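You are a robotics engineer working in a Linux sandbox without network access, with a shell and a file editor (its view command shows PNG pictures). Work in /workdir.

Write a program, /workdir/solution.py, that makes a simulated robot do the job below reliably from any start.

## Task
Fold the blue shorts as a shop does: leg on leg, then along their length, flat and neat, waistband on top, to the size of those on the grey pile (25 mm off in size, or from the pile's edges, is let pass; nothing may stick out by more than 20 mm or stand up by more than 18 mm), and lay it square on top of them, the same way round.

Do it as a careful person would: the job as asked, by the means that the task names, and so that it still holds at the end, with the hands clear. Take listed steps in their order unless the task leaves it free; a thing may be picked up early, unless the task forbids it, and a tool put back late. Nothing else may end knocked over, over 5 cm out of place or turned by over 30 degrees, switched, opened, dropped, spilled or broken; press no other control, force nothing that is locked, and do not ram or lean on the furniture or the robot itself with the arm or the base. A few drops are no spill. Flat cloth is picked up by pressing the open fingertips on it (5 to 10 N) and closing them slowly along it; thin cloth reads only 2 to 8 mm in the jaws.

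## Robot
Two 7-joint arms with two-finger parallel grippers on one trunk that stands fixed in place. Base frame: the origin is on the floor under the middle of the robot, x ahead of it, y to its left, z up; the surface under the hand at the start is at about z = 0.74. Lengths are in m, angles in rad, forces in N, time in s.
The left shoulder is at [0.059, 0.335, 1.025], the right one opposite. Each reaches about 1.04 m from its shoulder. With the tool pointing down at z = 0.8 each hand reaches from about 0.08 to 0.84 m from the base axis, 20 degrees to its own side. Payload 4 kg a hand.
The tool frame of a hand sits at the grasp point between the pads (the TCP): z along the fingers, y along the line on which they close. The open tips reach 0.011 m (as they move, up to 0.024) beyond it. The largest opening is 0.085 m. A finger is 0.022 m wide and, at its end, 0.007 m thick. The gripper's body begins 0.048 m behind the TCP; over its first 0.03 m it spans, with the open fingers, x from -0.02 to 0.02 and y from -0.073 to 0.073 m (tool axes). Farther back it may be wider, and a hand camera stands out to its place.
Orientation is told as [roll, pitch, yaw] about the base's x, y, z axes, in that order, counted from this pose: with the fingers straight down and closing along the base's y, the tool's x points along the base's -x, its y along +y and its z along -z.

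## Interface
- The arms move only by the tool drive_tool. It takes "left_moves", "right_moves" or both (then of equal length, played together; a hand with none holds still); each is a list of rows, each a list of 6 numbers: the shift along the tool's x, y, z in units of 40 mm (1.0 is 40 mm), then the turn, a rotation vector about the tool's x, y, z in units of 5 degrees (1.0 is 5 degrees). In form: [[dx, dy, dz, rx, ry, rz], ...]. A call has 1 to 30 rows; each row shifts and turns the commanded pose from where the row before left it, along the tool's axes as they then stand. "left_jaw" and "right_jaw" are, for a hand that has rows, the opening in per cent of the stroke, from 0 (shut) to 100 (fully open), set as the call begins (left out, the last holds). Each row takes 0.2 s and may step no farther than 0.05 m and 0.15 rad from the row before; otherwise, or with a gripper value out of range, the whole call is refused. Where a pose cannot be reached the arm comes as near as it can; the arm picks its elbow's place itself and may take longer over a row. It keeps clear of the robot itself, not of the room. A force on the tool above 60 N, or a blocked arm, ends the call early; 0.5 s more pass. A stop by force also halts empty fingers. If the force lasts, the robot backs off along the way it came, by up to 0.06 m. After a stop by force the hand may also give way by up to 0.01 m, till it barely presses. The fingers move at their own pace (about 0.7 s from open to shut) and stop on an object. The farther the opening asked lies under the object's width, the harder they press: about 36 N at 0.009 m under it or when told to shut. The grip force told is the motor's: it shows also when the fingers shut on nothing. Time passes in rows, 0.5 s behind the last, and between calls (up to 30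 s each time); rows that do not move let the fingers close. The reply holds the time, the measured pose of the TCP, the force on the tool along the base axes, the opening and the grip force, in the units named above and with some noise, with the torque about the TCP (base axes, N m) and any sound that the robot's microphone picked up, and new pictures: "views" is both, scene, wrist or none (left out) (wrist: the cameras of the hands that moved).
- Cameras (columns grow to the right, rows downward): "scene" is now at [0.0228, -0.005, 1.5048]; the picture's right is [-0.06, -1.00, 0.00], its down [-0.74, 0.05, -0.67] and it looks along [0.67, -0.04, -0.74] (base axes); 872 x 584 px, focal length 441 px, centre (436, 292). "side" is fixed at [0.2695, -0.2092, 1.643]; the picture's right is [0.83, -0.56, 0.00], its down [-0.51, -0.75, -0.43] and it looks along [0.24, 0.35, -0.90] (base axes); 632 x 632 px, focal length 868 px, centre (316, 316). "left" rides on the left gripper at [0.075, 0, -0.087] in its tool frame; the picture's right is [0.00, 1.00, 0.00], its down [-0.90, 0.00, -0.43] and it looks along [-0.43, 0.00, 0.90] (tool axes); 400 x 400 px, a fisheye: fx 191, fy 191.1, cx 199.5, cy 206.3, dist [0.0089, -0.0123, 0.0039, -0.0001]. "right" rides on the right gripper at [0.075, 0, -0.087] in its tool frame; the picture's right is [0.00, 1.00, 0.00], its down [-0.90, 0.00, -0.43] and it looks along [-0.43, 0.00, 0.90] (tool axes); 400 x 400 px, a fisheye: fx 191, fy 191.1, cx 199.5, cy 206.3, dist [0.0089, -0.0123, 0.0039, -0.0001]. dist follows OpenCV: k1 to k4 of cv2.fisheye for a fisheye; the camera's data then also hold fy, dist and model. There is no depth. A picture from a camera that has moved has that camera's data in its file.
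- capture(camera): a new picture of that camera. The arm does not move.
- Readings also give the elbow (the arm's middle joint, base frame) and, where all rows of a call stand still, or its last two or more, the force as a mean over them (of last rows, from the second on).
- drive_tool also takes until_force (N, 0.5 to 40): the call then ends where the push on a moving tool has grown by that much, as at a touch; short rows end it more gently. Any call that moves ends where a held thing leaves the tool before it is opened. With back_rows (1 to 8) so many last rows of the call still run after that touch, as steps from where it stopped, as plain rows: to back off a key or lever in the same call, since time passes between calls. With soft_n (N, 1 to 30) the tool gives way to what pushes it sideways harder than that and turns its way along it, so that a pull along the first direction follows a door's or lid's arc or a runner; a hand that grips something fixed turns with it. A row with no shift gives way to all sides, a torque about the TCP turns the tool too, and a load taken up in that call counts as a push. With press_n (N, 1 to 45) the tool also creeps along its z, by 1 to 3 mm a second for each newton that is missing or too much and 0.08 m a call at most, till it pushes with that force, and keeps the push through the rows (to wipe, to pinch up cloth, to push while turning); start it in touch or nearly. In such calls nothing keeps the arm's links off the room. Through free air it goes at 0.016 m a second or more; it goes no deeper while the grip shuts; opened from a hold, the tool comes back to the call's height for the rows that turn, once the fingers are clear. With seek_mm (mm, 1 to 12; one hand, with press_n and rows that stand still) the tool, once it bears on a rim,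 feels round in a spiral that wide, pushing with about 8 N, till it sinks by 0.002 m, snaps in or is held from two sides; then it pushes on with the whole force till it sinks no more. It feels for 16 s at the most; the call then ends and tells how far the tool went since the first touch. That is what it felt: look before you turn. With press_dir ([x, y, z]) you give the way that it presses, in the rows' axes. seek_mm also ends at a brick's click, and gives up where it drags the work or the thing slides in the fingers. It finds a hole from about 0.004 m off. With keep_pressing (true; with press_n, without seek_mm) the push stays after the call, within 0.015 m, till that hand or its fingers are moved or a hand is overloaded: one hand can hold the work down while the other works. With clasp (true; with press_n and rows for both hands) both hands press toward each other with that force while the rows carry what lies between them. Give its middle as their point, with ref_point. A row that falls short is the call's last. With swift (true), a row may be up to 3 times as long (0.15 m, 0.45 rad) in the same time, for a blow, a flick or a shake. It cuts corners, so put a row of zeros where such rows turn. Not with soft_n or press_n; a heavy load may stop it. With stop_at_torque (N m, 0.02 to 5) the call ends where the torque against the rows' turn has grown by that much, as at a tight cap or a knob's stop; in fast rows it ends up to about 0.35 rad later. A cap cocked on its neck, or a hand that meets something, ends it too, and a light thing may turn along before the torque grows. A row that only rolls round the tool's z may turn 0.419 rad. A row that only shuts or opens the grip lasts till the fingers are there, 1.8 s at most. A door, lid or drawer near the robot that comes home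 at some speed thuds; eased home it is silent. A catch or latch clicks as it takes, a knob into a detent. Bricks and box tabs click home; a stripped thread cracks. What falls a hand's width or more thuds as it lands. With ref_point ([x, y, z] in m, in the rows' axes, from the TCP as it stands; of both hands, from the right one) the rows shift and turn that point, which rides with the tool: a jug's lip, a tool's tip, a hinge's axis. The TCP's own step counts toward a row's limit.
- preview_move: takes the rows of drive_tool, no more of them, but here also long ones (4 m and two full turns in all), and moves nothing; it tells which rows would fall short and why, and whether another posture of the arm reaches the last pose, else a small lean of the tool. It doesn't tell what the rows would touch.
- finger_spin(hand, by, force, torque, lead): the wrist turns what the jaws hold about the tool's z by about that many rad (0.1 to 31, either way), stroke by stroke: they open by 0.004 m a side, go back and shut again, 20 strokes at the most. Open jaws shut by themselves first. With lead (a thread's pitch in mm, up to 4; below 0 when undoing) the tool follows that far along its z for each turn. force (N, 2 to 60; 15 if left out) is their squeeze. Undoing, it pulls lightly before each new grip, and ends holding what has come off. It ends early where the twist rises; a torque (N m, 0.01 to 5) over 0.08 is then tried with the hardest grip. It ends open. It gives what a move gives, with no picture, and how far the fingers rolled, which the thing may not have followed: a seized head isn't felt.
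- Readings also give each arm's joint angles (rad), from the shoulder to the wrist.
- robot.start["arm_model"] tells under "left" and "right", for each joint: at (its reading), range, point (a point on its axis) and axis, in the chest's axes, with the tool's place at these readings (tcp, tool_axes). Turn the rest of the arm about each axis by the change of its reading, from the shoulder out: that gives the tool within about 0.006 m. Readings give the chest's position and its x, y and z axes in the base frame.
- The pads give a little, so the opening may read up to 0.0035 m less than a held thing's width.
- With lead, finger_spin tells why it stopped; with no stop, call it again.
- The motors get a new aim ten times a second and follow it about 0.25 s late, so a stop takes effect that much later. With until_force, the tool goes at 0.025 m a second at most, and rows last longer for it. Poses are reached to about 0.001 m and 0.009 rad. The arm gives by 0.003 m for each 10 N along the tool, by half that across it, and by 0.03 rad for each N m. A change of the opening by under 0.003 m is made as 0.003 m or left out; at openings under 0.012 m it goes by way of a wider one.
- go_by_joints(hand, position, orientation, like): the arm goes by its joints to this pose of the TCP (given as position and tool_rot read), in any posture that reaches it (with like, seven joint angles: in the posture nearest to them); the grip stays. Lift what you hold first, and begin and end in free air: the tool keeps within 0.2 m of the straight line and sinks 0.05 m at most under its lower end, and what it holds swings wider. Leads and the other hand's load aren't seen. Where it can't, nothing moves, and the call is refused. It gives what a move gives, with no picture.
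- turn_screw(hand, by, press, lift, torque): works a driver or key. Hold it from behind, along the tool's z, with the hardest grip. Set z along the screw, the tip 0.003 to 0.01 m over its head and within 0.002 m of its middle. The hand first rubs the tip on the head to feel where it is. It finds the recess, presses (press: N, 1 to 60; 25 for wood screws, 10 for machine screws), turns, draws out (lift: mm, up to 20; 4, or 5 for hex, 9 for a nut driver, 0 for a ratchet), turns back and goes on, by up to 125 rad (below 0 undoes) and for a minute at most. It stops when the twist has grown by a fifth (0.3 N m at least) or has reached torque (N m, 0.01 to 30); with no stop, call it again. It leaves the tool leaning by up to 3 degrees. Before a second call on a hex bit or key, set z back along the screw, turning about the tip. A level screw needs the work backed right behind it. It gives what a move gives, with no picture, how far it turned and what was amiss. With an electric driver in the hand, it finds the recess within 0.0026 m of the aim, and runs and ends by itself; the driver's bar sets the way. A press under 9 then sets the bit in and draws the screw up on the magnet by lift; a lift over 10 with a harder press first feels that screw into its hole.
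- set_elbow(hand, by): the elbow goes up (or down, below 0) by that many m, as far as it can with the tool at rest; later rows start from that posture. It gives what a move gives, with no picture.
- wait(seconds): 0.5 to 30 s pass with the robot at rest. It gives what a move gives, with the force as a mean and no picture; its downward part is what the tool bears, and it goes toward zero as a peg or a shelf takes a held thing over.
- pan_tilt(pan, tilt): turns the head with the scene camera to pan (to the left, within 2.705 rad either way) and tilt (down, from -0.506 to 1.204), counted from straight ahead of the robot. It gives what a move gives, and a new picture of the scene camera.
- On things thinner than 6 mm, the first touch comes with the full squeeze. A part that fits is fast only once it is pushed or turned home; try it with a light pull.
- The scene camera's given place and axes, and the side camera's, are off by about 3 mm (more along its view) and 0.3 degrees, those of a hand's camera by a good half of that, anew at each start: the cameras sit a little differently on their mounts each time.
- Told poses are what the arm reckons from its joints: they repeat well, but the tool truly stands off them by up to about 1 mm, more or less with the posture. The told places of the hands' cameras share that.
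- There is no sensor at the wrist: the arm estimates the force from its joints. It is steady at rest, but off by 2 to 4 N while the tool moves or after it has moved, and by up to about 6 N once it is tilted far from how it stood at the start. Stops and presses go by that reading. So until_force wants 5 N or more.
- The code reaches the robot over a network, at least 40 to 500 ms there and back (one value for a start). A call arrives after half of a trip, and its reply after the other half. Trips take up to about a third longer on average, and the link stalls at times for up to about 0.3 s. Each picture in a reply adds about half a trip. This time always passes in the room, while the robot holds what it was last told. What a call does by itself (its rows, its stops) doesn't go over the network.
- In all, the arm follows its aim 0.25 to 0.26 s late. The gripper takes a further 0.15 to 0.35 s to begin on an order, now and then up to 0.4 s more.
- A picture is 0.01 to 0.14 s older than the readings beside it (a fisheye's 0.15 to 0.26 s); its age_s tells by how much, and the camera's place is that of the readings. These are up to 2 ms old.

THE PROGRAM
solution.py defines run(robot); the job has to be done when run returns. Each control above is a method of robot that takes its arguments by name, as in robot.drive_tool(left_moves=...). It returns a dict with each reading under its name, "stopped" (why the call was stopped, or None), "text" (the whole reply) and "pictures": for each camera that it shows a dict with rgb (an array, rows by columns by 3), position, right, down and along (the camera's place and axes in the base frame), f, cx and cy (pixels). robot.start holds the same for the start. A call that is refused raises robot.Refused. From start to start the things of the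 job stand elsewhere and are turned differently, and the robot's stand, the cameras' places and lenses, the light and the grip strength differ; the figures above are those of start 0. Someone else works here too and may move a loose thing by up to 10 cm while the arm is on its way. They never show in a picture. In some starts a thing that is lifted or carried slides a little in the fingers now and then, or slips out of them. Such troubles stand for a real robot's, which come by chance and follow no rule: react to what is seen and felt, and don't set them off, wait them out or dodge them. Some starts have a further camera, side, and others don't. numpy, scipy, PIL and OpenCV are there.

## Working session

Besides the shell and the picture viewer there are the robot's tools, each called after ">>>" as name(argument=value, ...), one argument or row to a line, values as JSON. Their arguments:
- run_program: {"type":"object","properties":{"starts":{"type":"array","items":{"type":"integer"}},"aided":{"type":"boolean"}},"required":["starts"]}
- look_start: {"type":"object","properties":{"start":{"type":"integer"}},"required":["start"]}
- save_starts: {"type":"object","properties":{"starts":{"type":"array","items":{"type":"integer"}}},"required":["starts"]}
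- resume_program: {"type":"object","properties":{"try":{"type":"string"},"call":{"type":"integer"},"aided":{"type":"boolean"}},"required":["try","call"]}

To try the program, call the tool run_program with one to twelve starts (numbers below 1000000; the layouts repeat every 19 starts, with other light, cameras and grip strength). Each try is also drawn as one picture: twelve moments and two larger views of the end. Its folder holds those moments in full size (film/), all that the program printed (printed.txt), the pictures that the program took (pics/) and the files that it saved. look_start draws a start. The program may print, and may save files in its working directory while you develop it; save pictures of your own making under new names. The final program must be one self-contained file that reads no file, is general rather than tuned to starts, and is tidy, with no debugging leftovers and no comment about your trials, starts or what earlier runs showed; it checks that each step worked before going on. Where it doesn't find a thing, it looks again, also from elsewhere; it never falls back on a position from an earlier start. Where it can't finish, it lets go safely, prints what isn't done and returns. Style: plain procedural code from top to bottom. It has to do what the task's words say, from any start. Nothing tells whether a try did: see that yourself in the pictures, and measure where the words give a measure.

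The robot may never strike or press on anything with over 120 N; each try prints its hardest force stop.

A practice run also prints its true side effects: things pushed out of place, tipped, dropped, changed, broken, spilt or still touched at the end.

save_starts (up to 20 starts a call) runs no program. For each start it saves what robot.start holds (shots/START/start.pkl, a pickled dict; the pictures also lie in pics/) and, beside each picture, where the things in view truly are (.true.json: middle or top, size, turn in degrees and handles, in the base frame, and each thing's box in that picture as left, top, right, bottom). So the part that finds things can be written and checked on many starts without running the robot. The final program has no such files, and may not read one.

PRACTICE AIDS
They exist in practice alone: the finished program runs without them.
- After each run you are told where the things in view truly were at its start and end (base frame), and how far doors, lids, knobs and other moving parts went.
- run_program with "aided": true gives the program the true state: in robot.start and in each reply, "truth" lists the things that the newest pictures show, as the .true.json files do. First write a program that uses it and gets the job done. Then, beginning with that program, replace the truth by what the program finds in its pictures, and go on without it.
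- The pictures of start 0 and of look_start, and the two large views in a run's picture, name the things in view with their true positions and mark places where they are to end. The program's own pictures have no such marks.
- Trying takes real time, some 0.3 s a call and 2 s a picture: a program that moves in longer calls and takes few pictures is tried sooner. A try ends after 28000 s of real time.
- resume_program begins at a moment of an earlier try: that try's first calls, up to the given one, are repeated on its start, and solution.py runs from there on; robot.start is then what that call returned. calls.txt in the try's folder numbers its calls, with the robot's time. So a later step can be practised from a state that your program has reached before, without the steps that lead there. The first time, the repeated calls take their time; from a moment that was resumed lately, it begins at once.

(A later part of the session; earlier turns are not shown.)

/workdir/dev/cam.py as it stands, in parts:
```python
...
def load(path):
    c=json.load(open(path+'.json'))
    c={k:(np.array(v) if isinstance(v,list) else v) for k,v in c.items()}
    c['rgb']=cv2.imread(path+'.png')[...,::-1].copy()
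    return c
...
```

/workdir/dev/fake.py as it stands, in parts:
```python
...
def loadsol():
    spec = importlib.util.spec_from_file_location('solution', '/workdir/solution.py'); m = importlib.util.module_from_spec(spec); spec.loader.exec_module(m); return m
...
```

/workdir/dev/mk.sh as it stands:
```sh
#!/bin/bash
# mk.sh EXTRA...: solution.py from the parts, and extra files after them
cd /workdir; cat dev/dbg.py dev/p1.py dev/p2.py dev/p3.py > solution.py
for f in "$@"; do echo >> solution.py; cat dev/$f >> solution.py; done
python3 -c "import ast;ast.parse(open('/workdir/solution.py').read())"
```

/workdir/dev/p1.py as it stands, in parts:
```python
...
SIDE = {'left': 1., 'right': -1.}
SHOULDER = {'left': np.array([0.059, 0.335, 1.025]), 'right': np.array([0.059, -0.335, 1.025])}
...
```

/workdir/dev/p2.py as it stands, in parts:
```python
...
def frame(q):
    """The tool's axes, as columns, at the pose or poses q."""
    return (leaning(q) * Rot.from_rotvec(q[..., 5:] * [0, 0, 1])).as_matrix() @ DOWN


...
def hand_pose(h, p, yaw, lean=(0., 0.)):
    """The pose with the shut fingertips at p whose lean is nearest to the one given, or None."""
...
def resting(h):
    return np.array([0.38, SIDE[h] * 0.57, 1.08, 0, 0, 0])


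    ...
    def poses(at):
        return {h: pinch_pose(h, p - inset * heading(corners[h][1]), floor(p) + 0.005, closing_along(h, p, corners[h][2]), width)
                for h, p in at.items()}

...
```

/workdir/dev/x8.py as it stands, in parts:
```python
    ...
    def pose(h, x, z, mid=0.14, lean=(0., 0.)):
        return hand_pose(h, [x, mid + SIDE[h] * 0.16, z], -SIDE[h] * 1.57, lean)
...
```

```bash
cd /workdir; grep -E "TEST|refused|stopped" runs/035_start146/log.txt | cut -c1-220
```

```text
[5| 23.6|  24] TEST left [0.928, 0.301, 1.27, 1.139, -0.045, -1.57] [0.879, 0.301, 1.273, 1.019, -0.042, -1.57] [-0.045, -0.074, -0.025, 0.059, -0.087, 0.137, 0.014] 0.204
[8| 30.7|  32] TEST left [0.909, 0.301, 1.271, 1.079, -0.043, -1.57] [0.841, 0.301, 1.275, 0.899, -0.039, -1.57] [-0.019, -0.089, -0.024, 0.004, -0.121, 0.246, 0.049] 0.263
[11| 39.2|  39] TEST left [0.879, 0.301, 1.273, 1.019, -0.042, -1.57] [0.802, 0.301, 1.277, 0.809, -0.037, -1.57] [-0.003, -0.086, -0.017, -0.04, -0.131, 0.291, 0.069] 0.379
[14| 44.6|  44] TEST left [0.841, 0.301, 1.275, 0.899, -0.039, -1.57] [0.754, 0.301, 1.278, 0.719, -0.035, -1.57] [-0.073, -0.108, -0.028, 0.07, -0.135, 0.215, 0.002] 0.229
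[17| 52.3|  51] TEST left [0.783, 0.301, 1.277, 0.779, -0.037, -1.57] [0.687, 0.301, 1.28, 0.569, -0.031, -1.57] [-0.044, -0.088, -0.052, 0.007, -0.103, 0.276, 0.003] 0.354
[20| 59.5|  58] TEST left [0.706, 0.301, 1.28, 0.599, -0.032, -1.57] [0.591, 0.301, 1.283, 0.359, -0.023, -1.57] [-0.068, -0.095, -0.052, 0.04, -0.134, 0.281, -0.037] 0.321
[23| 68.3|  65] TEST left [0.611, 0.301, 1.282, 0.389, -0.024, -1.57] [0.474, 0.303, 1.283, 0.231, -0.12, -1.57] [-0.473, -0.145, -0.288, 0.31, -0.328, 0.033, -0.103] 0.512
[26| 77.2|  72] TEST left [0.909, 0.301, 1.271, 1.079, -0.043, -1.57] [0.859, 0.301, 1.271, 1.079, -0.043, -1.57] [-0.148, -0.11, -0.032, 0.286, 0.023, -0.065, -0.175] 0.313
[29| 83.8|  78] TEST left [0.879, 0.301, 1.271, 1.079, -0.043, -1.57] [0.809, 0.301, 1.271, 1.079, -0.043, -1.57] [-0.192, -0.154, -0.047, 0.324, -0.003, -0.085, -0.181] 0.338
[32| 91.7|  84] TEST left [0.829, 0.301, 1.271, 1.079, -0.043, -1.57] [0.739, 0.301, 1.271, 1.079, -0.043, -1.57] [-0.264, -0.189, -0.12, 0.323, -0.054, -0.099, -0.136] 0.329
[35|103.5|  93] TEST left [0.779, 0.301, 1.271, 1.079, -0.043, -1.57] [0.659, 0.301, 1.271, 1.079, -0.043, -1.57] [-0.509, -0.243, -0.319, 0.353, -0.178, -0.149, -0.046] 0.629
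[38|109.6|  98] TEST left [0.695, 0.3, 1.124, 0.21, -0.011, -1.57] [0.695, 0.3, 1.124, 0.21, -0.011, -1.42] [0.002, -0.007, 0.024, 0.004, -0.021, -0.009, -0.147] 0.196
[41|114.5| 102] TEST left [0.695, 0.3, 1.124, 0.21, -0.011, -1.57] [0.695, 0.3, 1.124, 0.21, -0.011, -1.32] [0.013, -0.007, 0.044, -0.004, -0.035, -0.004, -0.237] 0.196
[44|120.9| 108] TEST left [0.695, 0.3, 1.124, 0.21, -0.011, -1.57] [0.695, 0.3, 1.124, 0.21, -0.011, -1.22] [0.014, -0.011, 0.061, 0.005, -0.049, -0.01, -0.335] 0.279
[47|128.4| 114] TEST left [0.695, 0.3, 1.124, 0.21, -0.011, -1.57] [0.695, 0.3, 1.124, 0.21, -0.011, -1.13] [0.02, -0.014, 0.075, 0.012, -0.058, -0.014, -0.419] 0.371
[51|138.8| 123] TEST right [0.928, -0.028, 1.266, 1.245, 0.44, 1.57] [0.879, -0.028, 1.269, 1.096, 0.41, 1.57] [-0.026, -0.078, -0.061, 0.045, -0.117, 0.188, 0.082] 0.238
[54|145.4| 129] TEST right [0.908, -0.028, 1.267, 1.185, 0.429, 1.57] [0.84, -0.028, 1.272, 0.977, 0.384, 1.57] [0.001, -0.089, -0.072, -0.01, -0.159, 0.296, 0.116] 0.338
[57|152.6| 135] TEST right [0.879, -0.028, 1.269, 1.096, 0.41, 1.57] [0.802, -0.028, 1.274, 0.887, 0.367, 1.57] [0.003, -0.098, -0.04, 0.007, -0.14, 0.278, 0.052] 0.379
[60|160.3| 141] TEST right [0.84, -0.028, 1.272, 0.977, 0.384, 1.57] [0.754, -0.027, 1.276, 0.768, 0.34, 1.57] [0.019, -0.101, -0.019, -0.005, -0.133, 0.288, 0.019] 0.371
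[63|168.2| 147] TEST right [0.782, -0.028, 1.274, 0.856, 0.364, 1.57] [0.686, -0.027, 1.278, 0.646, 0.318, 1.57] [0.021, -0.087, -0.052, -0.01, -0.103, 0.295, -0.011] 0.312
[66|174.2| 153] TEST right [0.705, -0.027, 1.278, 0.677, 0.323, 1.57] [0.589, -0.026, 1.281, 0.467, 0.272, 1.57] [0.01, -0.102, -0.056, 0.049, -0.104, 0.26, -0.091] 0.271
[69|182.2| 160] TEST right [0.609, -0.026, 1.28, 0.497, 0.279, 1.57] [0.476, -0.026, 1.283, 0.18, 0.26, 1.57] [0.023, -0.056, -0.077, -0.026, -0.187, 0.305, -0.132] 0.437
[72|191.1| 169] TEST right [0.908, -0.028, 1.267, 1.185, 0.429, 1.57] [0.858, -0.028, 1.267, 1.185, 0.429, 1.57] [-0.074, -0.145, 0.089, 0.283, 0.059, -0.075, -0.262] 0.354
[75|197.7| 177] TEST right [0.878, -0.028, 1.267, 1.185, 0.429, 1.57] [0.808, -0.028, 1.267, 1.185, 0.429, 1.57] [-0.003, -0.206, 0.147, 0.322, 0.082, -0.117, -0.301] 0.337
[78|204.7| 185] TEST right [0.828, -0.028, 1.267, 1.185, 0.429, 1.57] [0.738, -0.028, 1.267, 1.185, 0.429, 1.57] [0.089, -0.24, 0.185, 0.323, 0.131, -0.103, -0.329] 0.362
[81|214.5| 197] TEST right [0.778, -0.028, 1.267, 1.185, 0.429, 1.57] [0.658, -0.028, 1.267, 1.185, 0.429, 1.57] [0.131, -0.271, 0.131, 0.352, 0.244, -0.028, -0.409] 0.454
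[84|221.7| 204] TEST right [0.691, -0.024, 1.122, 0.377, 0.185, 1.57] [0.691, -0.024, 1.122, 0.377, 0.185, 1.72] [-0.007, 0.002, -0.024, 0.005, 0.021, -0.002, 0.145] 0.196
[87|226.5| 210] TEST right [0.691, -0.024, 1.122, 0.377, 0.185, 1.57] [0.691, -0.024, 1.122, 0.377, 0.185, 1.82] [-0.009, 0.009, -0.038, -0.01, 0.035, 0.012, 0.24] 0.196
[90|233.1| 217] TEST right [0.691, -0.024, 1.122, 0.377, 0.185, 1.57] [0.691, -0.024, 1.122, 0.377, 0.185, 1.92] [-0.013, 0.012, -0.052, -0.009, 0.047, 0.01, 0.331] 0.287
[93|240.3| 225] TEST right [0.691, -0.024, 1.122, 0.377, 0.185, 1.57] [0.691, -0.024, 1.122, 0.377, 0.185, 2.01] [-0.019, 0.012, -0.069, -0.009, 0.056, 0.016, 0.42] 0.346
```

```bash
cd /workdir; for s in 127 146 133 117 124 128; do echo == $s; grep -A4 -B1 "HANG 1.26" runs/034_start$s/log.txt | grep drive | head -8 | cut -c1-260; done; python3 - <<'E'
import pickle
s=pickle.load(open('/workdir/shots/13/start.pkl','rb'))
print(s['arm_model']['right'])
E
cat dev/clear.py | head -40
```

```text
== 127
[51|127.2| 727]   drive 17 swift=True  ('l', [0.949, 0.339, 1.269, 1.2, 0.005, -1.575], [-1.4, -1.0, -4.0], 0.0023, [-0.3, -1.0, 1.1]) ('r', [0.947, 0.021, 1.262, 1.392, 0.558, 1.565], [1.5, 1.0, -1.7], 0.0023, [0.3, -0.3, 0.4])
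[52|128.4| 736]   drive 3   ('l', [0.949, 0.344, 1.269, 1.2, 0.012, -1.575], [0.2, -1.9, -2.1], 0.0023, [-0.3, -1.0, 1.1]) ('r', [0.947, 0.016, 1.262, 1.367, 0.54, 1.565], [1.1, 1.5, -2.0], 0.0023, [0.3, -0.4, 0.5])
[53|133.7| 787]   drive 18 swift=True  ('l', [0.412, 0.349, 0.784, 0.0, 0.0, -2.365], [1.4, -2.0, 0.6], 0.0023, [-0.8, -1.1, 1.3]) ('r', [0.409, 0.029, 0.784, 0.0, 0.0, 2.346], [1.4, 0.8, -1.1], 0.0023, [0.4, -0.6, 1.0])
[54|135.1| 798]   drive 1 left_ja=47 right_j=47  ('l', [0.412, 0.349, 0.784, 0.0, 0.0, -2.365], [0.7, 0.4, 0.9], 0.0403, [-0.8, -1.1, 1.3]) ('r', [0.409, 0.029, 0.784, 0.0, 0.0, 2.346], [0.5, -0.6, -1.6], 0.0403, [0.4, -0.6, 1.0])
[55|136.9| 810]   drive 5   ('l', [0.387, 0.393, 0.874, 0.0, 0.0, -2.365], [-0.2, -1.4, -0.7], 0.0403, [-1.1, -1.4, 1.6]) ('r', [0.384, -0.014, 0.874, 0.0, 0.0, 2.346], [0.6, -0.5, -0.7], 0.0403, [0.3, -0.7, 1.1])
== 146
[50|120.5| 794]   drive 16 swift=True  ('l', [0.939, 0.354, 1.269, 1.17, 0.025, -1.511], [3.9, 0.2, -1.7], 0.0028, [-0.3, -1.1, 1.1]) ('r', [0.941, 0.035, 1.262, 1.383, 0.58, 1.637], [-3.5, 4.6, 1.5], 0.0028, [0.3, -0.4, 0.3])
[51|121.7| 802]   drive 3   ('l', [0.939, 0.359, 1.269, 1.17, 0.031, -1.511], [3.1, 1.4, -1.7], 0.0028, [-0.3, -1.1, 1.1]) ('r', [0.941, 0.03, 1.262, 1.386, 0.573, 1.637], [-4.7, 4.6, -0.3], 0.0028, [0.3, -0.3, 0.2])
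[52|128.1| 864]   drive 19 swift=True  ('l', [0.406, 0.354, 0.784, 0.0, 0.0, -2.35], [1.4, 0.3, -3.0], 0.0028, [-0.8, -1.3, 1.2]) ('r', [0.409, 0.034, 0.784, 0.0, 0.0, 2.369], [-1.9, -1.4, 1.0], 0.0025, [0.3, -0.9, 0.9])
[53|129.9| 877]   drive 1 left_ja=47 right_j=47  ('l', [0.406, 0.354, 0.784, 0.0, 0.0, -2.35], [1.6, -0.2, -2.1], 0.0397, [-0.8, -1.3, 1.2]) ('r', [0.409, 0.034, 0.784, 0.0, 0.0, 2.369], [-3.1, -0.8, 0.1], 0.0403, [0.3, -0.9, 0.9])
[54|131.7| 892]   drive 5   ('l', [0.38, 0.397, 0.874, 0.0, 0.0, -2.35], [1.1, 2.1, -1.8], 0.0397, [-1.1, -1.5, 1.5]) ('r', [0.384, -0.009, 0.874, 0.0, 0.0, 2.369], [-1.5, 0.2, -0.9], 0.0403, [0.2, -1.0, 0.9])
[74|170.6|1118]   drive 16 swift=True  ('l', [0.939, 0.354, 1.269, 1.17, 0.025, -1.65], [2.7, 2.1, -4.0], 0.0028, [-0.3, -1.0, 1.2]) ('r', [0.941, 0.035, 1.262, 1.383, 0.58, 1.494], [-3.7, 2.9, 1.3], 0.0028, [0.2, -0.6, 0.0])
[75|171.9|1126]   drive 3   ('l', [0.939, 0.359, 1.269, 1.17, 0.031, -1.65], [3.7, 3.7, -3.7], 0.0028, [-0.3, -1.0, 1.2]) ('r', [0.941, 0.03, 1.262, 1.386, 0.573, 1.494], [-4.1, 4.2, -0.2], 0.0028, [0.2, -0.6, 0.1])
[76|178.3|1187]   drive 19 swift=True  ('l', [0.406, 0.354, 0.784, 0.0, 0.0, -2.351], [2.0, 0.2, -1.3], 0.0028, [-0.8, -1.1, 1.3]) ('r', [0.409, 0.034, 0.784, 0.0, 0.0, 2.364], [-2.0, 0.6, 2.2], 0.0025, [0.3, -1.0, 0.8])
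== 133
[91|219.3|1581]   drive 16 swift=True  ('l', [0.956, 0.247, 1.267, 1.254, -0.123, -1.547], [-4.3, -0.9, -2.5], 0.0029, [-0.2, -1.1, 0.9]) ('r', [0.956, -0.072, 1.265, 1.324, 0.389, 1.595], [0.6, 1.8, -2.5], 0.0029, [0.1, -0.8, 0.7])
[92|220.8|1589]   drive 3   ('l', [0.956, 0.252, 1.267, 1.255, -0.116, -1.547], [-1.4, -3.4, -3.1], 0.0029, [-0.2, -1.1, 0.9]) ('r', [0.956, -0.077, 1.265, 1.326, 0.382, 1.595], [0.9, 1.1, -3.4], 0.0029, [0.1, -0.8, 0.7])
[93|227.2|1642]   drive 18 swift=True  ('l', [0.409, 0.25, 0.784, 0.0, 0.0, -2.356], [1.9, 1.5, -0.5], 0.0029, [-0.5, -1.2, 0.9]) ('r', [0.409, -0.07, 0.784, 0.0, 0.0, 2.357], [-2.0, -0.2, -0.3], 0.0029, [0.0, -1.0, 0.8])
[94|228.8|1652]   drive 1 left_ja=47 right_j=47  ('l', [0.409, 0.25, 0.784, 0.0, 0.0, -2.356], [0.1, 1.1, -1.0], 0.0397, [-0.5, -1.2, 1.0]) ('r', [0.409, -0.07, 0.784, 0.0, 0.0, 2.357], [-1.8, -0.7, -0.3], 0.04, [0.0, -1.0, 0.8])
[95|230.6|1663]   drive 5   ('l', [0.384, 0.293, 0.874, 0.0, 0.0, -2.356], [0.5, -0.3, -1.7], 0.04, [-0.8, -1.4, 1.2]) ('r', [0.384, -0.113, 0.874, 0.0, 0.0, 2.357], [-0.8, -0.3, -0.8], 0.04, [-0.2, -1.2, 0.9])
[115|278.8|1927]   drive 15 swift=True  ('l', [0.956, 0.247, 1.267, 1.254, -0.123, -1.566], [-1.2, -2.5, -1.3], 0.0029, [-0.2, -1.0, 1.0]) ('r', [0.956, -0.072, 1.265, 1.324, 0.389, 1.574], [1.2, 0.3, -2.4], 0.0029, [0.1, -0.8, 0.7])
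[116|280.2|1936]   drive 3   ('l', [0.956, 0.252, 1.267, 1.255, -0.116, -1.566], [-1.1, -2.0, -2.2], 0.0029, [-0.2, -1.0, 1.0]) ('r', [0.956, -0.077, 1.265, 1.326, 0.382, 1.574], [1.3, 0.3, -2.2], 0.0029, [0.1, -0.8, 0.6])
[117|285.9|2001]   drive 18 swift=True  ('l', [0.409, 0.25, 0.784, 0.0, 0.0, -2.354], [0.2, -0.1, -1.5], 0.0029, [-0.5, -1.1, 1.0]) ('r', [0.409, -0.07, 0.784, 0.0, 0.0, 2.357], [0.2, -1.5, -0.3], 0.0029, [0.0, -1.0, 0.8])
== 117
[63|147.1|1193]   drive 15 swift=True  ('l', [0.956, 0.179, 1.267, 1.271, -0.221, -1.563], [1.6, 2.3, -1.7], 0.0029, [-0.1, -1.3, 0.8]) ('r', [0.956, -0.14, 1.266, 1.29, 0.281, 1.575], [3.2, -1.3, 0.1], 0.0024, [-0.1, -1.0, 0.8])
[64|148.4|1202]   drive 3   ('l', [0.956, 0.184, 1.267, 1.272, -0.214, -1.563], [1.1, 0.6, -1.8], 0.0029, [-0.1, -1.3, 0.8]) ('r', [0.956, -0.145, 1.266, 1.291, 0.274, 1.575], [2.0, -1.8, -0.4], 0.0024, [-0.1, -1.0, 0.8])
[65|153.6|1254]   drive 18 swift=True  ('l', [0.409, 0.18, 0.784, 0.0, 0.0, -2.353], [0.8, -0.2, 1.8], 0.0029, [-0.4, -1.4, 0.7]) ('r', [0.409, -0.14, 0.784, 0.0, 0.0, 2.356], [0.2, -0.3, 3.2], 0.0024, [-0.2, -1.1, 0.8])
[66|155.0|1266]   drive 1 left_ja=47 right_j=47  ('l', [0.409, 0.18, 0.784, 0.0, 0.0, -2.353], [0.7, -0.2, 1.4], 0.0407, [-0.4, -1.4, 0.7]) ('r', [0.409, -0.14, 0.784, 0.0, 0.0, 2.356], [-0.4, -0.3, 0.4], 0.0405, [-0.2, -1.1, 0.8])
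[67|156.7|1274]   drive 5   ('l', [0.384, 0.223, 0.874, 0.0, 0.0, -2.353], [0.6, -2.3, -0.4], 0.0407, [-0.6, -1.6, 0.9]) ('r', [0.384, -0.183, 0.874, 0.0, 0.0, 2.356], [-0.2, -1.5, 0.8], 0.0405, [-0.4, -1.4, 1.0])
== 124
[59|148.3|1073]   drive 17 swift=True  ('l', [0.971, 0.272, 1.267, 1.287, -0.089, -1.533], [2.5, -3.1, 0.6], 0.0016, [-0.2, -1.2, 0.9]) ('r', [0.971, -0.039, 1.262, 1.427, 0.464, 1.464], [-1.8, -0.5, -0.2], 0.0029, [0.1, -0.7, 0.2])
[60|149.6|1081]   drive 3   ('l', [0.974, 0.278, 1.258, 1.275, -0.078, -1.531], [2.1, -6.9, 0.3], 0.0019, [-0.2, -1.2, 0.9]) ('r', [0.971, -0.048, 1.262, 1.431, 0.451, 1.464], [-1.3, 2.6, -1.2], 0.0029, [0.1, -0.7, 0.2])
[61|155.5|1137]   drive 18 swift=True  ('l', [0.509, 0.28, 0.784, 0.0, 0.0, -2.366], [0.0, -6.3, -2.2], 0.0019, [-0.6, -1.3, 1.3]) ('r', [0.509, -0.04, 0.784, 0.0, 0.0, 2.202], [2.9, 6.2, 1.1], 0.0029, [0.0, -1.0, 0.9])
[62|157.8|1156]   drive 1 left_ja=47 right_j=47  ('l', [0.509, 0.28, 0.784, 0.0, 0.0, -2.366], [-0.8, -1.3, -2.0], 0.04, [-0.6, -1.3, 1.3]) ('r', [0.509, -0.04, 0.784, 0.0, 0.0, 2.202], [0.5, -0.7, 0.8], 0.0396, [0.1, -1.0, 0.9])
[63|159.6|1171]   drive 5   ('l', [0.484, 0.323, 0.874, 0.0, 0.0, -2.366], [-0.9, -0.7, -2.6], 0.04, [-0.7, -1.4, 1.4]) ('r', [0.484, -0.084, 0.874, 0.0, 0.0, 2.202], [-0.4, -0.2, -0.7], 0.0396, [-0.1, -1.2, 1.0])
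[82|200.3|1414]   drive 20 swift=True  ('l', [0.971, 0.276, 1.267, 1.287, -0.083, -1.639], [2.0, -4.4, -0.6], 0.0024, [-0.2, -0.8, 1.1]) ('r', [0.973, -0.043, 1.252, 1.422, 0.447, 1.511], [0.0, -0.1, 0.2], 0.0032, [0.2, -0.4, 0.3])
[83|201.6|1422]   drive 3   ('l', [0.971, 0.281, 1.267, 1.288, -0.076, -1.639], [0.4, -4.6, 0.9], 0.0024, [-0.2, -0.9, 1.1]) ('r', [0.971, -0.048, 1.262, 1.431, 0.451, 1.506], [0.6, 2.2, -1.3], 0.0032, [0.2, -0.4, 0.3])
[84|207.5|1472]   drive 18 swift=True  ('l', [0.509, 0.28, 0.784, 0.0, 0.0, -2.355], [-0.8, -5.8, -0.2], 0.0024, [-0.5, -1.0, 1.4]) ('r', [0.509, -0.04, 0.784, 0.0, 0.0, 2.361], [1.8, 4.3, 0.5], 0.0032, [0.2, -0.8, 1.2])
== 128
[62|148.2|1099]   drive 16 swift=True  ('l', [0.963, 0.297, 1.267, 1.259, -0.053, -1.57], [-0.4, 1.6, -1.2], 0.0024, [-0.2, -1.0, 1.0]) ('r', [0.965, -0.02, 1.262, 1.417, 0.492, 1.571], [4.7, -0.2, -3.4], 0.002, [0.2, -0.5, 0.3])
[63|149.5|1108]   drive 3   ('l', [0.962, 0.303, 1.267, 1.259, -0.045, -1.57], [-1.6, -0.4, 0.3], 0.0024, [-0.2, -1.0, 1.0]) ('r', [0.965, -0.026, 1.262, 1.42, 0.484, 1.571], [4.7, 1.7, -2.9], 0.002, [0.2, -0.5, 0.3])
[64|156.7|1175]   drive 18 swift=True  ('l', [0.461, 0.297, 0.784, 0.0, 0.0, -2.345], [-0.1, -0.2, -0.3], 0.0024, [-0.6, -1.2, 1.2]) ('r', [0.463, -0.023, 0.784, 0.0, 0.0, 2.367], [1.0, -0.3, -0.2], 0.002, [0.1, -1.0, 1.0])
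[65|158.2|1185]   drive 1 left_ja=47 right_j=47  ('l', [0.461, 0.297, 0.784, 0.0, 0.0, -2.345], [-1.2, 0.7, 0.4], 0.0405, [-0.6, -1.2, 1.2]) ('r', [0.463, -0.023, 0.784, 0.0, 0.0, 2.367], [0.7, -1.0, 0.0], 0.0399, [0.1, -1.0, 1.0])
[66|159.9|1198]   drive 5   ('l', [0.435, 0.34, 0.874, 0.0, 0.0, -2.345], [-0.5, -1.1, -1.1], 0.0405, [-0.8, -1.4, 1.4]) ('r', [0.438, -0.066, 0.874, 0.0, 0.0, 2.367], [1.3, -0.6, -0.7], 0.0399, [-0.0, -1.1, 1.0])
[85|201.0|1435]   drive 15 swift=True  ('l', [0.963, 0.298, 1.267, 1.259, -0.052, -1.587], [0.1, 0.8, 0.0], 0.0027, [-0.2, -0.9, 1.1]) ('r', [0.965, -0.021, 1.262, 1.417, 0.491, 1.563], [4.0, 1.1, -3.6], 0.0024, [0.2, -0.4, 0.4])
[86|202.3|1443]   drive 3   ('l', [0.962, 0.303, 1.267, 1.259, -0.045, -1.587], [-1.2, 0.7, 1.3], 0.0027, [-0.2, -0.9, 1.1]) ('r', [0.965, -0.026, 1.262, 1.42, 0.484, 1.563], [4.1, 0.9, -3.5], 0.0024, [0.2, -0.3, 0.4])
[87|208.2|1491]   drive 18 swift=True  ('l', [0.461, 0.297, 0.784, 0.0, 0.0, -2.353], [-1.3, 0.0, -0.5], 0.0027, [-0.6, -1.0, 1.3]) ('r', [0.463, -0.023, 0.784, 0.0, 0.0, 2.367], [1.1, 0.2, -1.4], 0.0024, [0.2, -0.7, 1.1])
{'at': [0.91368, 0.4311, 0.07208, 1.25018, -0.03456, 1.45927, 2.29633], 'range': [[-3.05433, 3.05433], [-2.19911, 2.19911], [-3.05433, 3.05433], [0.03491, 2.53073], [-3.05433, 3.05433], [-2.04204, 2.04204], [-3.05433, 3.05433]], 'point': [[0.06, -0.33, -0.1284], [0.0643, -0.3333, 0.0], [0.123, -0.2676, 0.1911], [0.1719, -0.1937, 0.3821], [0.3047, -0.0346, 0.3591], [0.3745, 0.0443, 0.3475], [0.374, 0.0451, 0.1801]], 'axis': [[0.0, 0.0, 1.0], [-0.7917, 0.6109, 0.0], [-0.2553, -0.3309, -0.9085], [-0.7497, 0.6611, -0.0301], [-0.6599, -0.7434, 0.1092], [-0.7476, 0.6642, 0.0042], [0.0018, -0.0044, 1.0]], 'slides': [False, False, False, False, False, False, False], 'tcp': [0.3738,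 0.0458, 0.038], 'tool_axes': [[-1.0, 0.0008, 0.0018], [0.0008, 1.0, 0.0044], [-0.0018, 0.0044, -1.0]]}
"""rough arm-to-arm clearance from tool poses"""
import numpy as np
SH = {'left': np.array([0.059, 0.335, 1.025]), 'right': np.array([0.059, -0.335, 1.025])}
def links(h, p, R, up=0.8):
    z = R[:, 2]; w = p - 0.31 * z; g = np.linalg.norm(w - SH[h]); al = (w - SH[h]) / g; sd = 1 if h == 'left' else -1
    out = np.cross([0, 0, sd], al); out /= np.linalg.norm(out)
    b = np.arccos(np.clip((0.3143 ** 2 + g ** 2 - 0.4208 ** 2) / (2 * 0.3143 * g), -1, 1))
    f = al * np.cos(b) - (up * sd * np.cross(al, out) + np.sqrt(1 - up * up) * out) * np.sin(b)
    e = w - 0.3143 * f; t = np.linspace(0, 1, 12)[:, None]
    P = np.vstack([SH[h] + (e - SH[h]) * t, e + (w - e) * t, w + (p - 0.07 * z - w) * t, [p - 0.1 * z + 0.06 * R[:, 0]]])
    return P
def clearance(p, R):
    best = (9,)
    for up in (0.7, 0.9):
        A, B = (links(h, p[h], R[h], up) for h in ('left', 'right'))
        D = np.linalg.norm(A[:, None] - B[None], axis=2); i, j = np.unravel_index(D.argmin(), D.shape)
        name = lambda i: ['upper', 'fore', 'hand', 'cam'][i // 12] + str(i % 12)
        best = min(best, (D.min(), 'L' + name(i), 'R' + name(j), np.round(R['left'][:, 2], 2).tolist(), np.round(R['right'][:, 2], 2).tolist()))
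    return best
if __name__ == '__main__':
    import sys; sys.path.insert(0, '/workdir/dev')
    from fake import loadsol
    m = loadsol()
    for l, r in [([0.784, 0.244, 0.875, 0.119, -0.015, -0.009], [0.434, 0.339, 0.871, 0.301, 0.228, 0.599]), ([0.78, 0.244, 0.875, 0.119, -0.015, -0.009], [0.421, 0.33, 0.926, 0.302, 0.23, 0.598])]:
        q = {'left': np.array(l), 'right': np.array(r)}
        print(clearance({h: q[h][:3] for h in q}, {h: m.frame(q[h]) for h in q}))
```

```bash
cd /workdir/dev; cat > chain.py <<'E'
import numpy as np, cv2
def simulate(T, X, Z, drag=1.0, L=0.475, N=19, mu=0.6, lag=0.06, dt=0.002, tail=0.6):
    l = L / N
    p = np.stack([np.full(N + 1, X[0]), Z[0] - l * np.arange(N + 1)], 1); v = np.zeros_like(p)
    hand = p[0].copy(); out = []; touch = None
    for k in range(int((T[-1] + tail) / dt)):
        t = k * dt
        hand += (np.array([np.interp(t, T, X), np.interp(t, T, Z)]) - hand) * dt / lag
        tg = np.gradient(p, axis=0); tg /= np.linalg.norm(tg, axis=1, keepdims=True) + 1e-9
        n = tg[:, ::-1] * [1, -1]; vn = (v * n).sum(1, keepdims=True)
        a = -drag * (0.6 * vn + 2.0 * vn * abs(vn)) * n + [0, -9.81]
        b = np.zeros_like(p); c = p[:-2] - 2 * p[1:-1] + p[2:]; b[:-2] -= c; b[1:-1] += 2 * c; b[2:] -= c
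        a += 150 * b
        old = p.copy(); v += a * dt; p = p + v * dt
        for it in range(12):
            p[0] = hand
            for par in (0, 1):
                i = np.arange(par, N, 2); d = p[i + 1] - p[i]; r = np.linalg.norm(d, axis=1, keepdims=True); e = d * (1 - l / r)
                w = np.where(i == 0, 0, .5)[:, None]
                p[i] += w * e; p[i + 1] -= (1 - w) * e
            pen = np.maximum(0, -p[:, 1]); p[:, 1] += pen
            dx = p[:, 0] - old[:, 0]; p[:, 0] -= np.clip(dx, -mu * pen, mu * pen)
        v = (p - old) / dt
        if touch is None and p[:, 1].min() < 1e-3:
            d = p[-1] - p[-4]; touch = (t, np.degrees(np.arctan2(d[0], -d[1])), p[-1, 0], v[-1, 0])
        if k % 50 == 0: out.append(p.copy())
    return touch, out
def old(tau, vs, travel=0.57, H=0.52):
    s = np.linspace(0, 1, 11); x = -travel * s; z = 0.02 + (H - 0.02) * (1 - s) ** 1.35
    d = np.hypot(np.diff(x), np.diff(z)); sp = np.minimum([vs] * 5 + [0.4, .3, .24, .24, .15], vs)
    return np.r_[0, tau, 2 * tau + np.r_[0, np.cumsum(d / sp)]], np.r_[0, -0.22, x], np.r_[H, H, z]
def draw(cases, name='v.png'):
    ims = []
    for label, (touch, out) in cases:
        im = np.full((260, 480, 3), 255, np.uint8)
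        for i, p in enumerate(out):
            q = np.stack([290 + p[:, 0] * 420, 250 - p[:, 1] * 420], 1).astype(np.int32); f = i / len(out)
            cv2.polylines(im, [q], False, (int(255 * (1 - f)), 80, int(255 * f)), 1, cv2.LINE_AA)
        cv2.putText(im, label + ' t%.2f a%.0f x%.2f v%.2f' % touch, (3, 14), 0, 0.42, (0, 0, 0), 1); ims.append(im)
    while len(ims) % 4: ims.append(ims[0] * 0)
    cv2.imwrite(name, np.vstack([np.hstack(ims[i:i + 4]) for i in range(0, len(ims), 4)]))
if __name__ == '__main__':
    from multiprocessing import Pool
    C = [(tau, vs, drag) for drag in (0.1, 0.5, 1.5) for tau, vs in ((0.57, 0.55), (0.75, 0.42), (0.9, 0.35), (1.1, 0.3))]
    def f(c): return ('tau%.2f vs%.2f dr%.1f' % c, simulate(*old(c[0], c[1]), drag=c[2]))
    draw([f(c) for c in C])
E
time python3 chain.py
```

```text
real	0m18.554s
user	0m18.542s
sys	0m0.051s
```

View /workdir/dev/v.png

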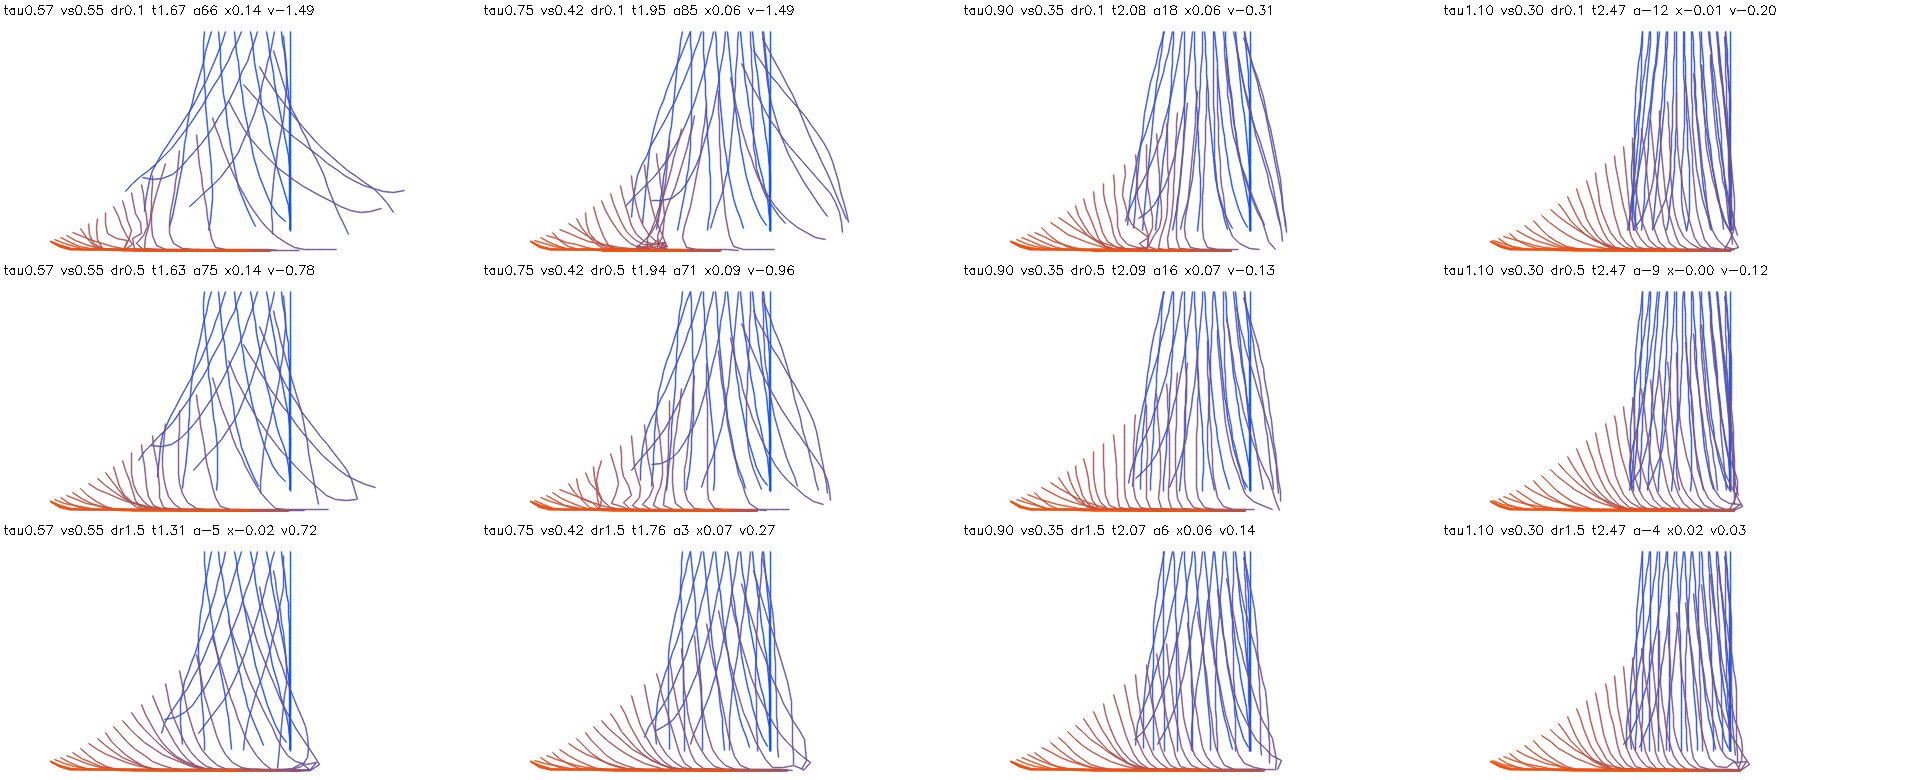

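```bash
cd /workdir/dev; ./mk.sh; cat > ik.py <<'E'
import pickle, numpy as np
from scipy.spatial.transform import Rotation as Rot
from fake import loadsol
m = loadsol()
MODEL = pickle.load(open('/workdir/shots/13/start.pkl', 'rb'))['arm_model']
def fk(h, q):
    M = MODEL[h]; R = np.eye(3); t = np.zeros(3); A = []; P = []
    for j in range(7):
        a, p = np.array(M['axis'][j]), np.array(M['point'][j]); A.append(R @ a); P.append(R @ p + t)
        r = Rot.from_rotvec(a * (q[j] - M['at'][j])).as_matrix(); t = t + R @ (p - r @ p); R = R @ r
    tcp = R @ M['tcp'] + t
    J = np.array([np.r_[np.cross(a, tcp - p), a] for a, p in zip(A, P)]).T
    return tcp + [0, 0, 1.0248], R @ np.array(M['tool_axes']).T, J
def solve(h, q, pose, j3=None):
    q = np.array(q, float)
    for _ in range(40):
        p, R, J = fk(h, q); e = np.r_[pose[:3] - p, Rot.from_matrix(m.frame(pose) @ R.T).as_rotvec()]
        Ji = J.T @ np.linalg.inv(J @ J.T + 1e-5 * np.eye(6)); d = Ji @ e
        if j3 is not None: d += (np.eye(7) - Ji @ J) @ (np.eye(7)[2] * (j3 - q[2])) * 0.5
        q += d * min(1, 0.2 / (abs(d).max() + 1e-9))
        if abs(e).max() < 1e-4 and j3 is None: break
    return q
def joints(h, poses):
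    q = solve(h, [-1.25, 0.62, -1.3, 1.4, 0.6, 1.6, 0.], m.resting(h))
    for s in np.linspace(0, 1, 8): q = solve(h, q, m.resting(h) + s * (poses[0] - m.resting(h)))
    q = solve(h, q, poses[0], -1.0 if h == 'left' else -0.7); out = [q]
    for a, b in zip(poses[:-1], poses[1:]):
        for s in (.5, 1): q = solve(h, q, a + s * (b - a))
        out.append(q)
    return np.array(out)
E
cat > t_sw2.py <<'E'
from ik import *
from chain import *
import sys
def design(mid, xe, A, R, B, p, S, level, H=0.52):
    half = 0.16; ends = {h: np.array([xe, mid + m.SIDE[h] * half]) for h in m.HANDS}; travel = 0.57
    while any(np.linalg.norm([*(ends[h] + [travel, 0]), .74 + H] - m.SHOULDER[h]) > R for h in m.HANDS): travel -= 0.005
    backs = np.r_[0, A * np.array([1, 2, 3, 2, 1, 0]) / 3, level]
    X = np.r_[backs, travel * np.array(S)]; Z = np.r_[backs * 0 + H, 0.02 + (H - 0.02) * (1 - np.array(S)) ** 1.35]
    dq = []
    for h in m.HANDS:
        far = m.hand_pose(h, [*(ends[h] + [travel, 0]), .74 + H], -m.SIDE[h] * 1.57)[3:5]
        k = np.r_[1 - backs / B, (1 - np.array(S) ** p) * (1 - 0.0)]
        yaw = -m.SIDE[h] * (1.57 + 0.785 * np.r_[backs * 0, S])
        Q = [m.hand_pose(h, [*(ends[h] + [travel - x, 0]), .74 + z], y, far * kk) for x, z, y, kk in zip(X, Z, yaw, k)]
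        dev = [np.linalg.norm(q[3:5] - far * kk) for q, kk in zip(Q, k)]
        J = joints(h, Q); d = abs(np.diff(J, axis=0)); dq.append(d.max(1))
        print('  ', h, 'far %.2f dev %.2f' % (np.linalg.norm(far), max(dev)), ' '.join('%.2f(%d)' % (r.max(), r.argmax() + 1) for r in d))
    print('   travel %.3f' % travel)
    return np.max(dq, 0), -X, Z
if __name__ == '__main__':
    S = [0.18, 0.3, 0.42, 0.54, 0.65, 0.75, 0.83, 0.9, 0.96, 1]
    for mid, xe in ((0.09, .41), (0.12, 0.52)):
        for A, R, B, p in ((0.18, 0.99, 0.75, 1.), (0.18, 0.99, 0.65, 1.), (0.18, 0.99, 0.55, 1.), (0.18, 1.0, 0.65, 1.), (0.18, 0.99, 0.65, 0.8), (0.18, 0.99, 0.65, 1.3)):
            print(mid, xe, A, R, B, p); design(mid, xe, A, R, B, p, S, [0.05])
E
python3 t_sw2.py
```

```text
0.09 0.41 0.18 0.99 0.75 1.0
   left far 1.26 dev 0.00 0.18(4) 0.12(4) 0.12(6) 0.12(6) 0.12(4) 0.18(4) 0.16(4) 0.37(4) 0.23(4) 0.18(4) 0.15(4) 0.11(4) 0.09(4) 0.06(4) 0.05(4) 0.04(4) 0.03(7)
   right far 1.38 dev 0.00 0.20(4) 0.13(6) 0.15(6) 0.15(6) 0.13(6) 0.20(4) 0.17(4) 0.35(4) 0.21(4) 0.15(4) 0.12(4) 0.08(4) 0.06(6) 0.05(2) 0.04(2) 0.04(2) 0.03(6)
   travel 0.570
0.09 0.41 0.18 0.99 0.65 1.0
   left far 1.26 dev 0.00 0.15(4) 0.14(6) 0.15(6) 0.15(6) 0.14(6) 0.15(4) 0.13(4) 0.39(4) 0.23(4) 0.18(4) 0.15(4) 0.11(4) 0.09(4) 0.06(4) 0.05(4) 0.04(4) 0.03(7)
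   right far 1.38 dev 0.00 0.17(4) 0.17(6) 0.18(6) 0.18(6) 0.17(6) 0.17(4) 0.15(4) 0.37(4) 0.21(4) 0.15(4) 0.12(4) 0.08(4) 0.06(6) 0.05(2) 0.04(2) 0.04(2) 0.03(7)
   travel 0.570
0.09 0.41 0.18 0.99 0.55 1.0
   left far 1.26 dev 0.00 0.17(6) 0.19(6) 0.19(6) 0.19(6) 0.19(6) 0.17(6) 0.14(6) 0.43(4) 0.23(4) 0.18(4) 0.15(4) 0.11(4) 0.09(4) 0.06(4) 0.05(4) 0.04(4) 0.03(7)
   right far 1.38 dev 0.00 0.19(6) 0.22(6) 0.23(6) 0.23(6) 0.22(6) 0.19(6) 0.16(6) 0.41(4) 0.21(4) 0.15(4) 0.12(4) 0.08(4) 0.06(6) 0.05(2) 0.04(2) 0.04(2) 0.03(7)
   travel 0.570
0.09 0.41 0.18 1.0 0.65 1.0
   left far 1.26 dev 0.00 0.15(4) 0.14(6) 0.15(6) 0.15(6) 0.14(6) 0.15(4) 0.13(4) 0.39(4) 0.23(4) 0.18(4) 0.15(4) 0.11(4) 0.09(4) 0.06(4) 0.05(4) 0.04(4) 0.03(7)
   right far 1.38 dev 0.00 0.17(4) 0.17(6) 0.18(6) 0.18(6) 0.17(6) 0.17(4) 0.15(4) 0.37(4) 0.21(4) 0.15(4) 0.12(4) 0.08(4) 0.06(6) 0.05(2) 0.04(2) 0.04(2) 0.03(7)
   travel 0.570
0.09 0.41 0.18 0.99 0.65 0.8
   left far 1.26 dev 0.00 0.15(4) 0.14(6) 0.15(6) 0.15(6) 0.14(6) 0.15(4) 0.13(4) 0.25(4) 0.22(4) 0.19(4) 0.17(4) 0.14(4) 0.11(4) 0.08(4) 0.07(4) 0.05(4) 0.03(4)
   right far 1.38 dev 0.00 0.17(4) 0.17(6) 0.18(6) 0.18(6) 0.17(6) 0.17(4) 0.15(4) 0.22(4) 0.20(4) 0.16(4) 0.14(4) 0.11(4) 0.08(4) 0.06(4) 0.04(4) 0.03(4) 0.02(4)
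   travel 0.570
0.09 0.41 0.18 0.99 0.65 1.3
   left far 1.26 dev 0.00 0.15(4) 0.14(6) 0.15(6) 0.15(6) 0.14(6) 0.15(4) 0.13(4) 0.51(4) 0.25(4) 0.18(4) 0.14(4) 0.12(7) 0.11(7) 0.09(7) 0.08(7) 0.07(7) 0.05(7)
   right far 1.38 dev 0.00 0.17(4) 0.17(6) 0.18(6) 0.18(6) 0.17(6) 0.17(4) 0.15(4) 1.03(7) 0.23(4) 0.26(5) 0.45(7) 0.22(7) 0.16(7) 0.11(7) 0.09(7) 0.07(6) 0.05(6)
   travel 0.570
0.12 0.52 0.18 0.99 0.75 1.0
   left far 1.20 dev 0.00 0.18(4) 0.12(4) 0.11(6) 0.11(6) 0.12(4) 0.18(4) 0.16(4) 0.29(4) 0.19(4) 0.15(4) 0.12(4) 0.08(4) 0.06(4) 0.05(7) 0.05(7) 0.04(7) 0.03(7)
   right far 1.38 dev 0.00 0.19(4) 0.14(6) 0.15(6) 0.15(6) 0.13(6) 0.19(4) 0.17(4) 0.25(4) 0.16(4) 0.11(4) 0.09(7) 0.09(7) 0.08(7) 0.07(7) 0.06(6) 0.05(6) 0.04(6)
   travel 0.450
0.12 0.52 0.18 0.99 0.65 1.0
   left far 1.20 dev 0.00 0.15(4) 0.13(6) 0.14(6) 0.14(6) 0.13(6) 0.15(4) 0.13(4) 0.32(4) 0.19(4) 0.15(4) 0.12(4) 0.08(4) 0.06(4) 0.05(7) 0.05(7) 0.04(7) 0.03(7)
   right far 1.38 dev 0.00 0.16(4) 0.17(6) 0.18(6) 0.18(6) 0.17(6) 0.16(4) 0.14(4) 0.27(4) 0.16(4) 0.11(4) 0.09(7) 0.09(7) 0.08(7) 0.07(7) 0.06(6) 0.05(6) 0.04(6)
   travel 0.450
0.12 0.52 0.18 0.99 0.55 1.0
   left far 1.20 dev 0.00 0.16(6) 0.17(6) 0.18(6) 0.18(6) 0.17(6) 0.16(6) 0.13(6) 0.36(4) 0.19(4) 0.15(4) 0.12(4) 0.08(4) 0.06(4) 0.05(7) 0.05(7) 0.04(7) 0.03(7)
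   right far 1.38 dev 0.00 0.19(6) 0.22(6) 0.23(6) 0.23(6) 0.22(6) 0.19(6) 0.16(6) 0.30(4) 0.16(4) 0.11(4) 0.09(7) 0.09(7) 0.08(7) 0.07(7) 0.06(6) 0.05(6) 0.04(6)
   travel 0.450
0.12 0.52 0.18 1.0 0.65 1.0
   left far 1.26 dev 0.00 0.16(4) 0.14(6) 0.15(6) 0.15(6) 0.14(6) 0.16(4) 0.14(4) 0.31(4) 0.19(4) 0.14(4) 0.11(4) 0.08(4) 0.07(7) 0.06(7) 0.05(7) 0.05(7) 0.03(7)
   right far 1.44 dev 0.00 0.18(4) 0.18(6) 0.19(6) 0.19(6) 0.18(6) 0.18(4) 0.16(4) 0.28(4) 0.16(4) 0.12(7) 0.12(7) 0.10(7) 0.09(7) 0.07(7) 0.06(6) 0.06(6) 0.04(6)
   travel 0.465
0.12 0.52 0.18 0.99 0.65 0.8
   left far 1.20 dev 0.00 0.15(4) 0.13(6) 0.14(6) 0.14(6) 0.13(6) 0.15(4) 0.13(4) 0.17(4) 0.19(4) 0.16(4) 0.14(4) 0.11(4) 0.08(4) 0.06(4) 0.05(4) 0.04(4) 0.02(7)
   right far 1.38 dev 0.00 0.16(4) 0.17(6) 0.18(6) 0.18(6) 0.17(6) 0.16(4) 0.14(4) 0.16(7) 0.15(4) 0.12(4) 0.09(4) 0.07(4) 0.05(4) 0.04(7) 0.04(7) 0.03(7) 0.03(6)
   travel 0.450
0.12 0.52 0.18 0.99 0.65 1.3
   left far 1.20 dev 0.00 0.15(4) 0.13(6) 0.14(6) 0.14(6) 0.13(6) 0.15(4) 0.13(4) 0.45(4) 0.21(4) 0.15(4) 0.10(4) 0.11(7) 0.11(7) 0.09(7) 0.08(7) 0.07(7) 0.05(7)
   right far 1.38 dev 0.00 0.16(4) 0.17(6) 0.18(6) 0.18(6) 0.17(6) 0.16(4) 0.14(4) 0.63(7) 0.19(4) 0.25(7) 0.24(7) 0.19(7) 0.16(7) 0.12(7) 0.10(6) 0.09(6) 0.07(6)
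   travel 0.450
```

```bash
cd /workdir/dev; cat > t_sw3.py <<'E'
from chain import *
from multiprocessing import Pool
def traj(A, level, S, H, travel, k):
    backs = np.r_[0, A * np.array([1, 2, 3, 2, 1, 0]) / 3, level]; S = np.array(S)
    X = np.r_[backs, travel * S]; Z = np.r_[backs * 0 + H, 0.02 + (H - 0.02) * (1 - S) ** 1.35]
    return 0.2 * k * np.arange(len(X)), -X, Z
S1 = [0.06, 0.18, 0.3, 0.42, 0.54, 0.65, 0.75, 0.83, 0.9, 0.96, 1]
S2 = [0.18, 0.3, 0.42, 0.54, 0.65, 0.75, 0.83, 0.9, 0.96, 1]
S3 = [0.12, 0.24, 0.36, 0.48, 0.59, 0.69, 0.78, 0.86, 0.92, 0.97, 1]
D = {'A': (0.15, [], S1), 'B': (0.15, [0.03], S2), 'C': (0.18, [0.05], S2), 'D': (0.15, [], S3), 'E': (0.12, [], S1)}
def f(c):
    n, drag, k = c
    return ('%s dr%.1f k%.2f' % c, simulate(*traj(*D[n], 0.52, 0.55, k), drag=drag))
if __name__ == '__main__':
    draw(Pool(2).map(f, [(n, d, k) for n in D for d, k in ((0.1, 1.), (0.5, 1.), (0.5, 1.25), (1.2, 1.))]))
E
time python3 t_sw3.py
```

```text
real	0m14.478s
user	0m25.993s
sys	0m0.048s
```

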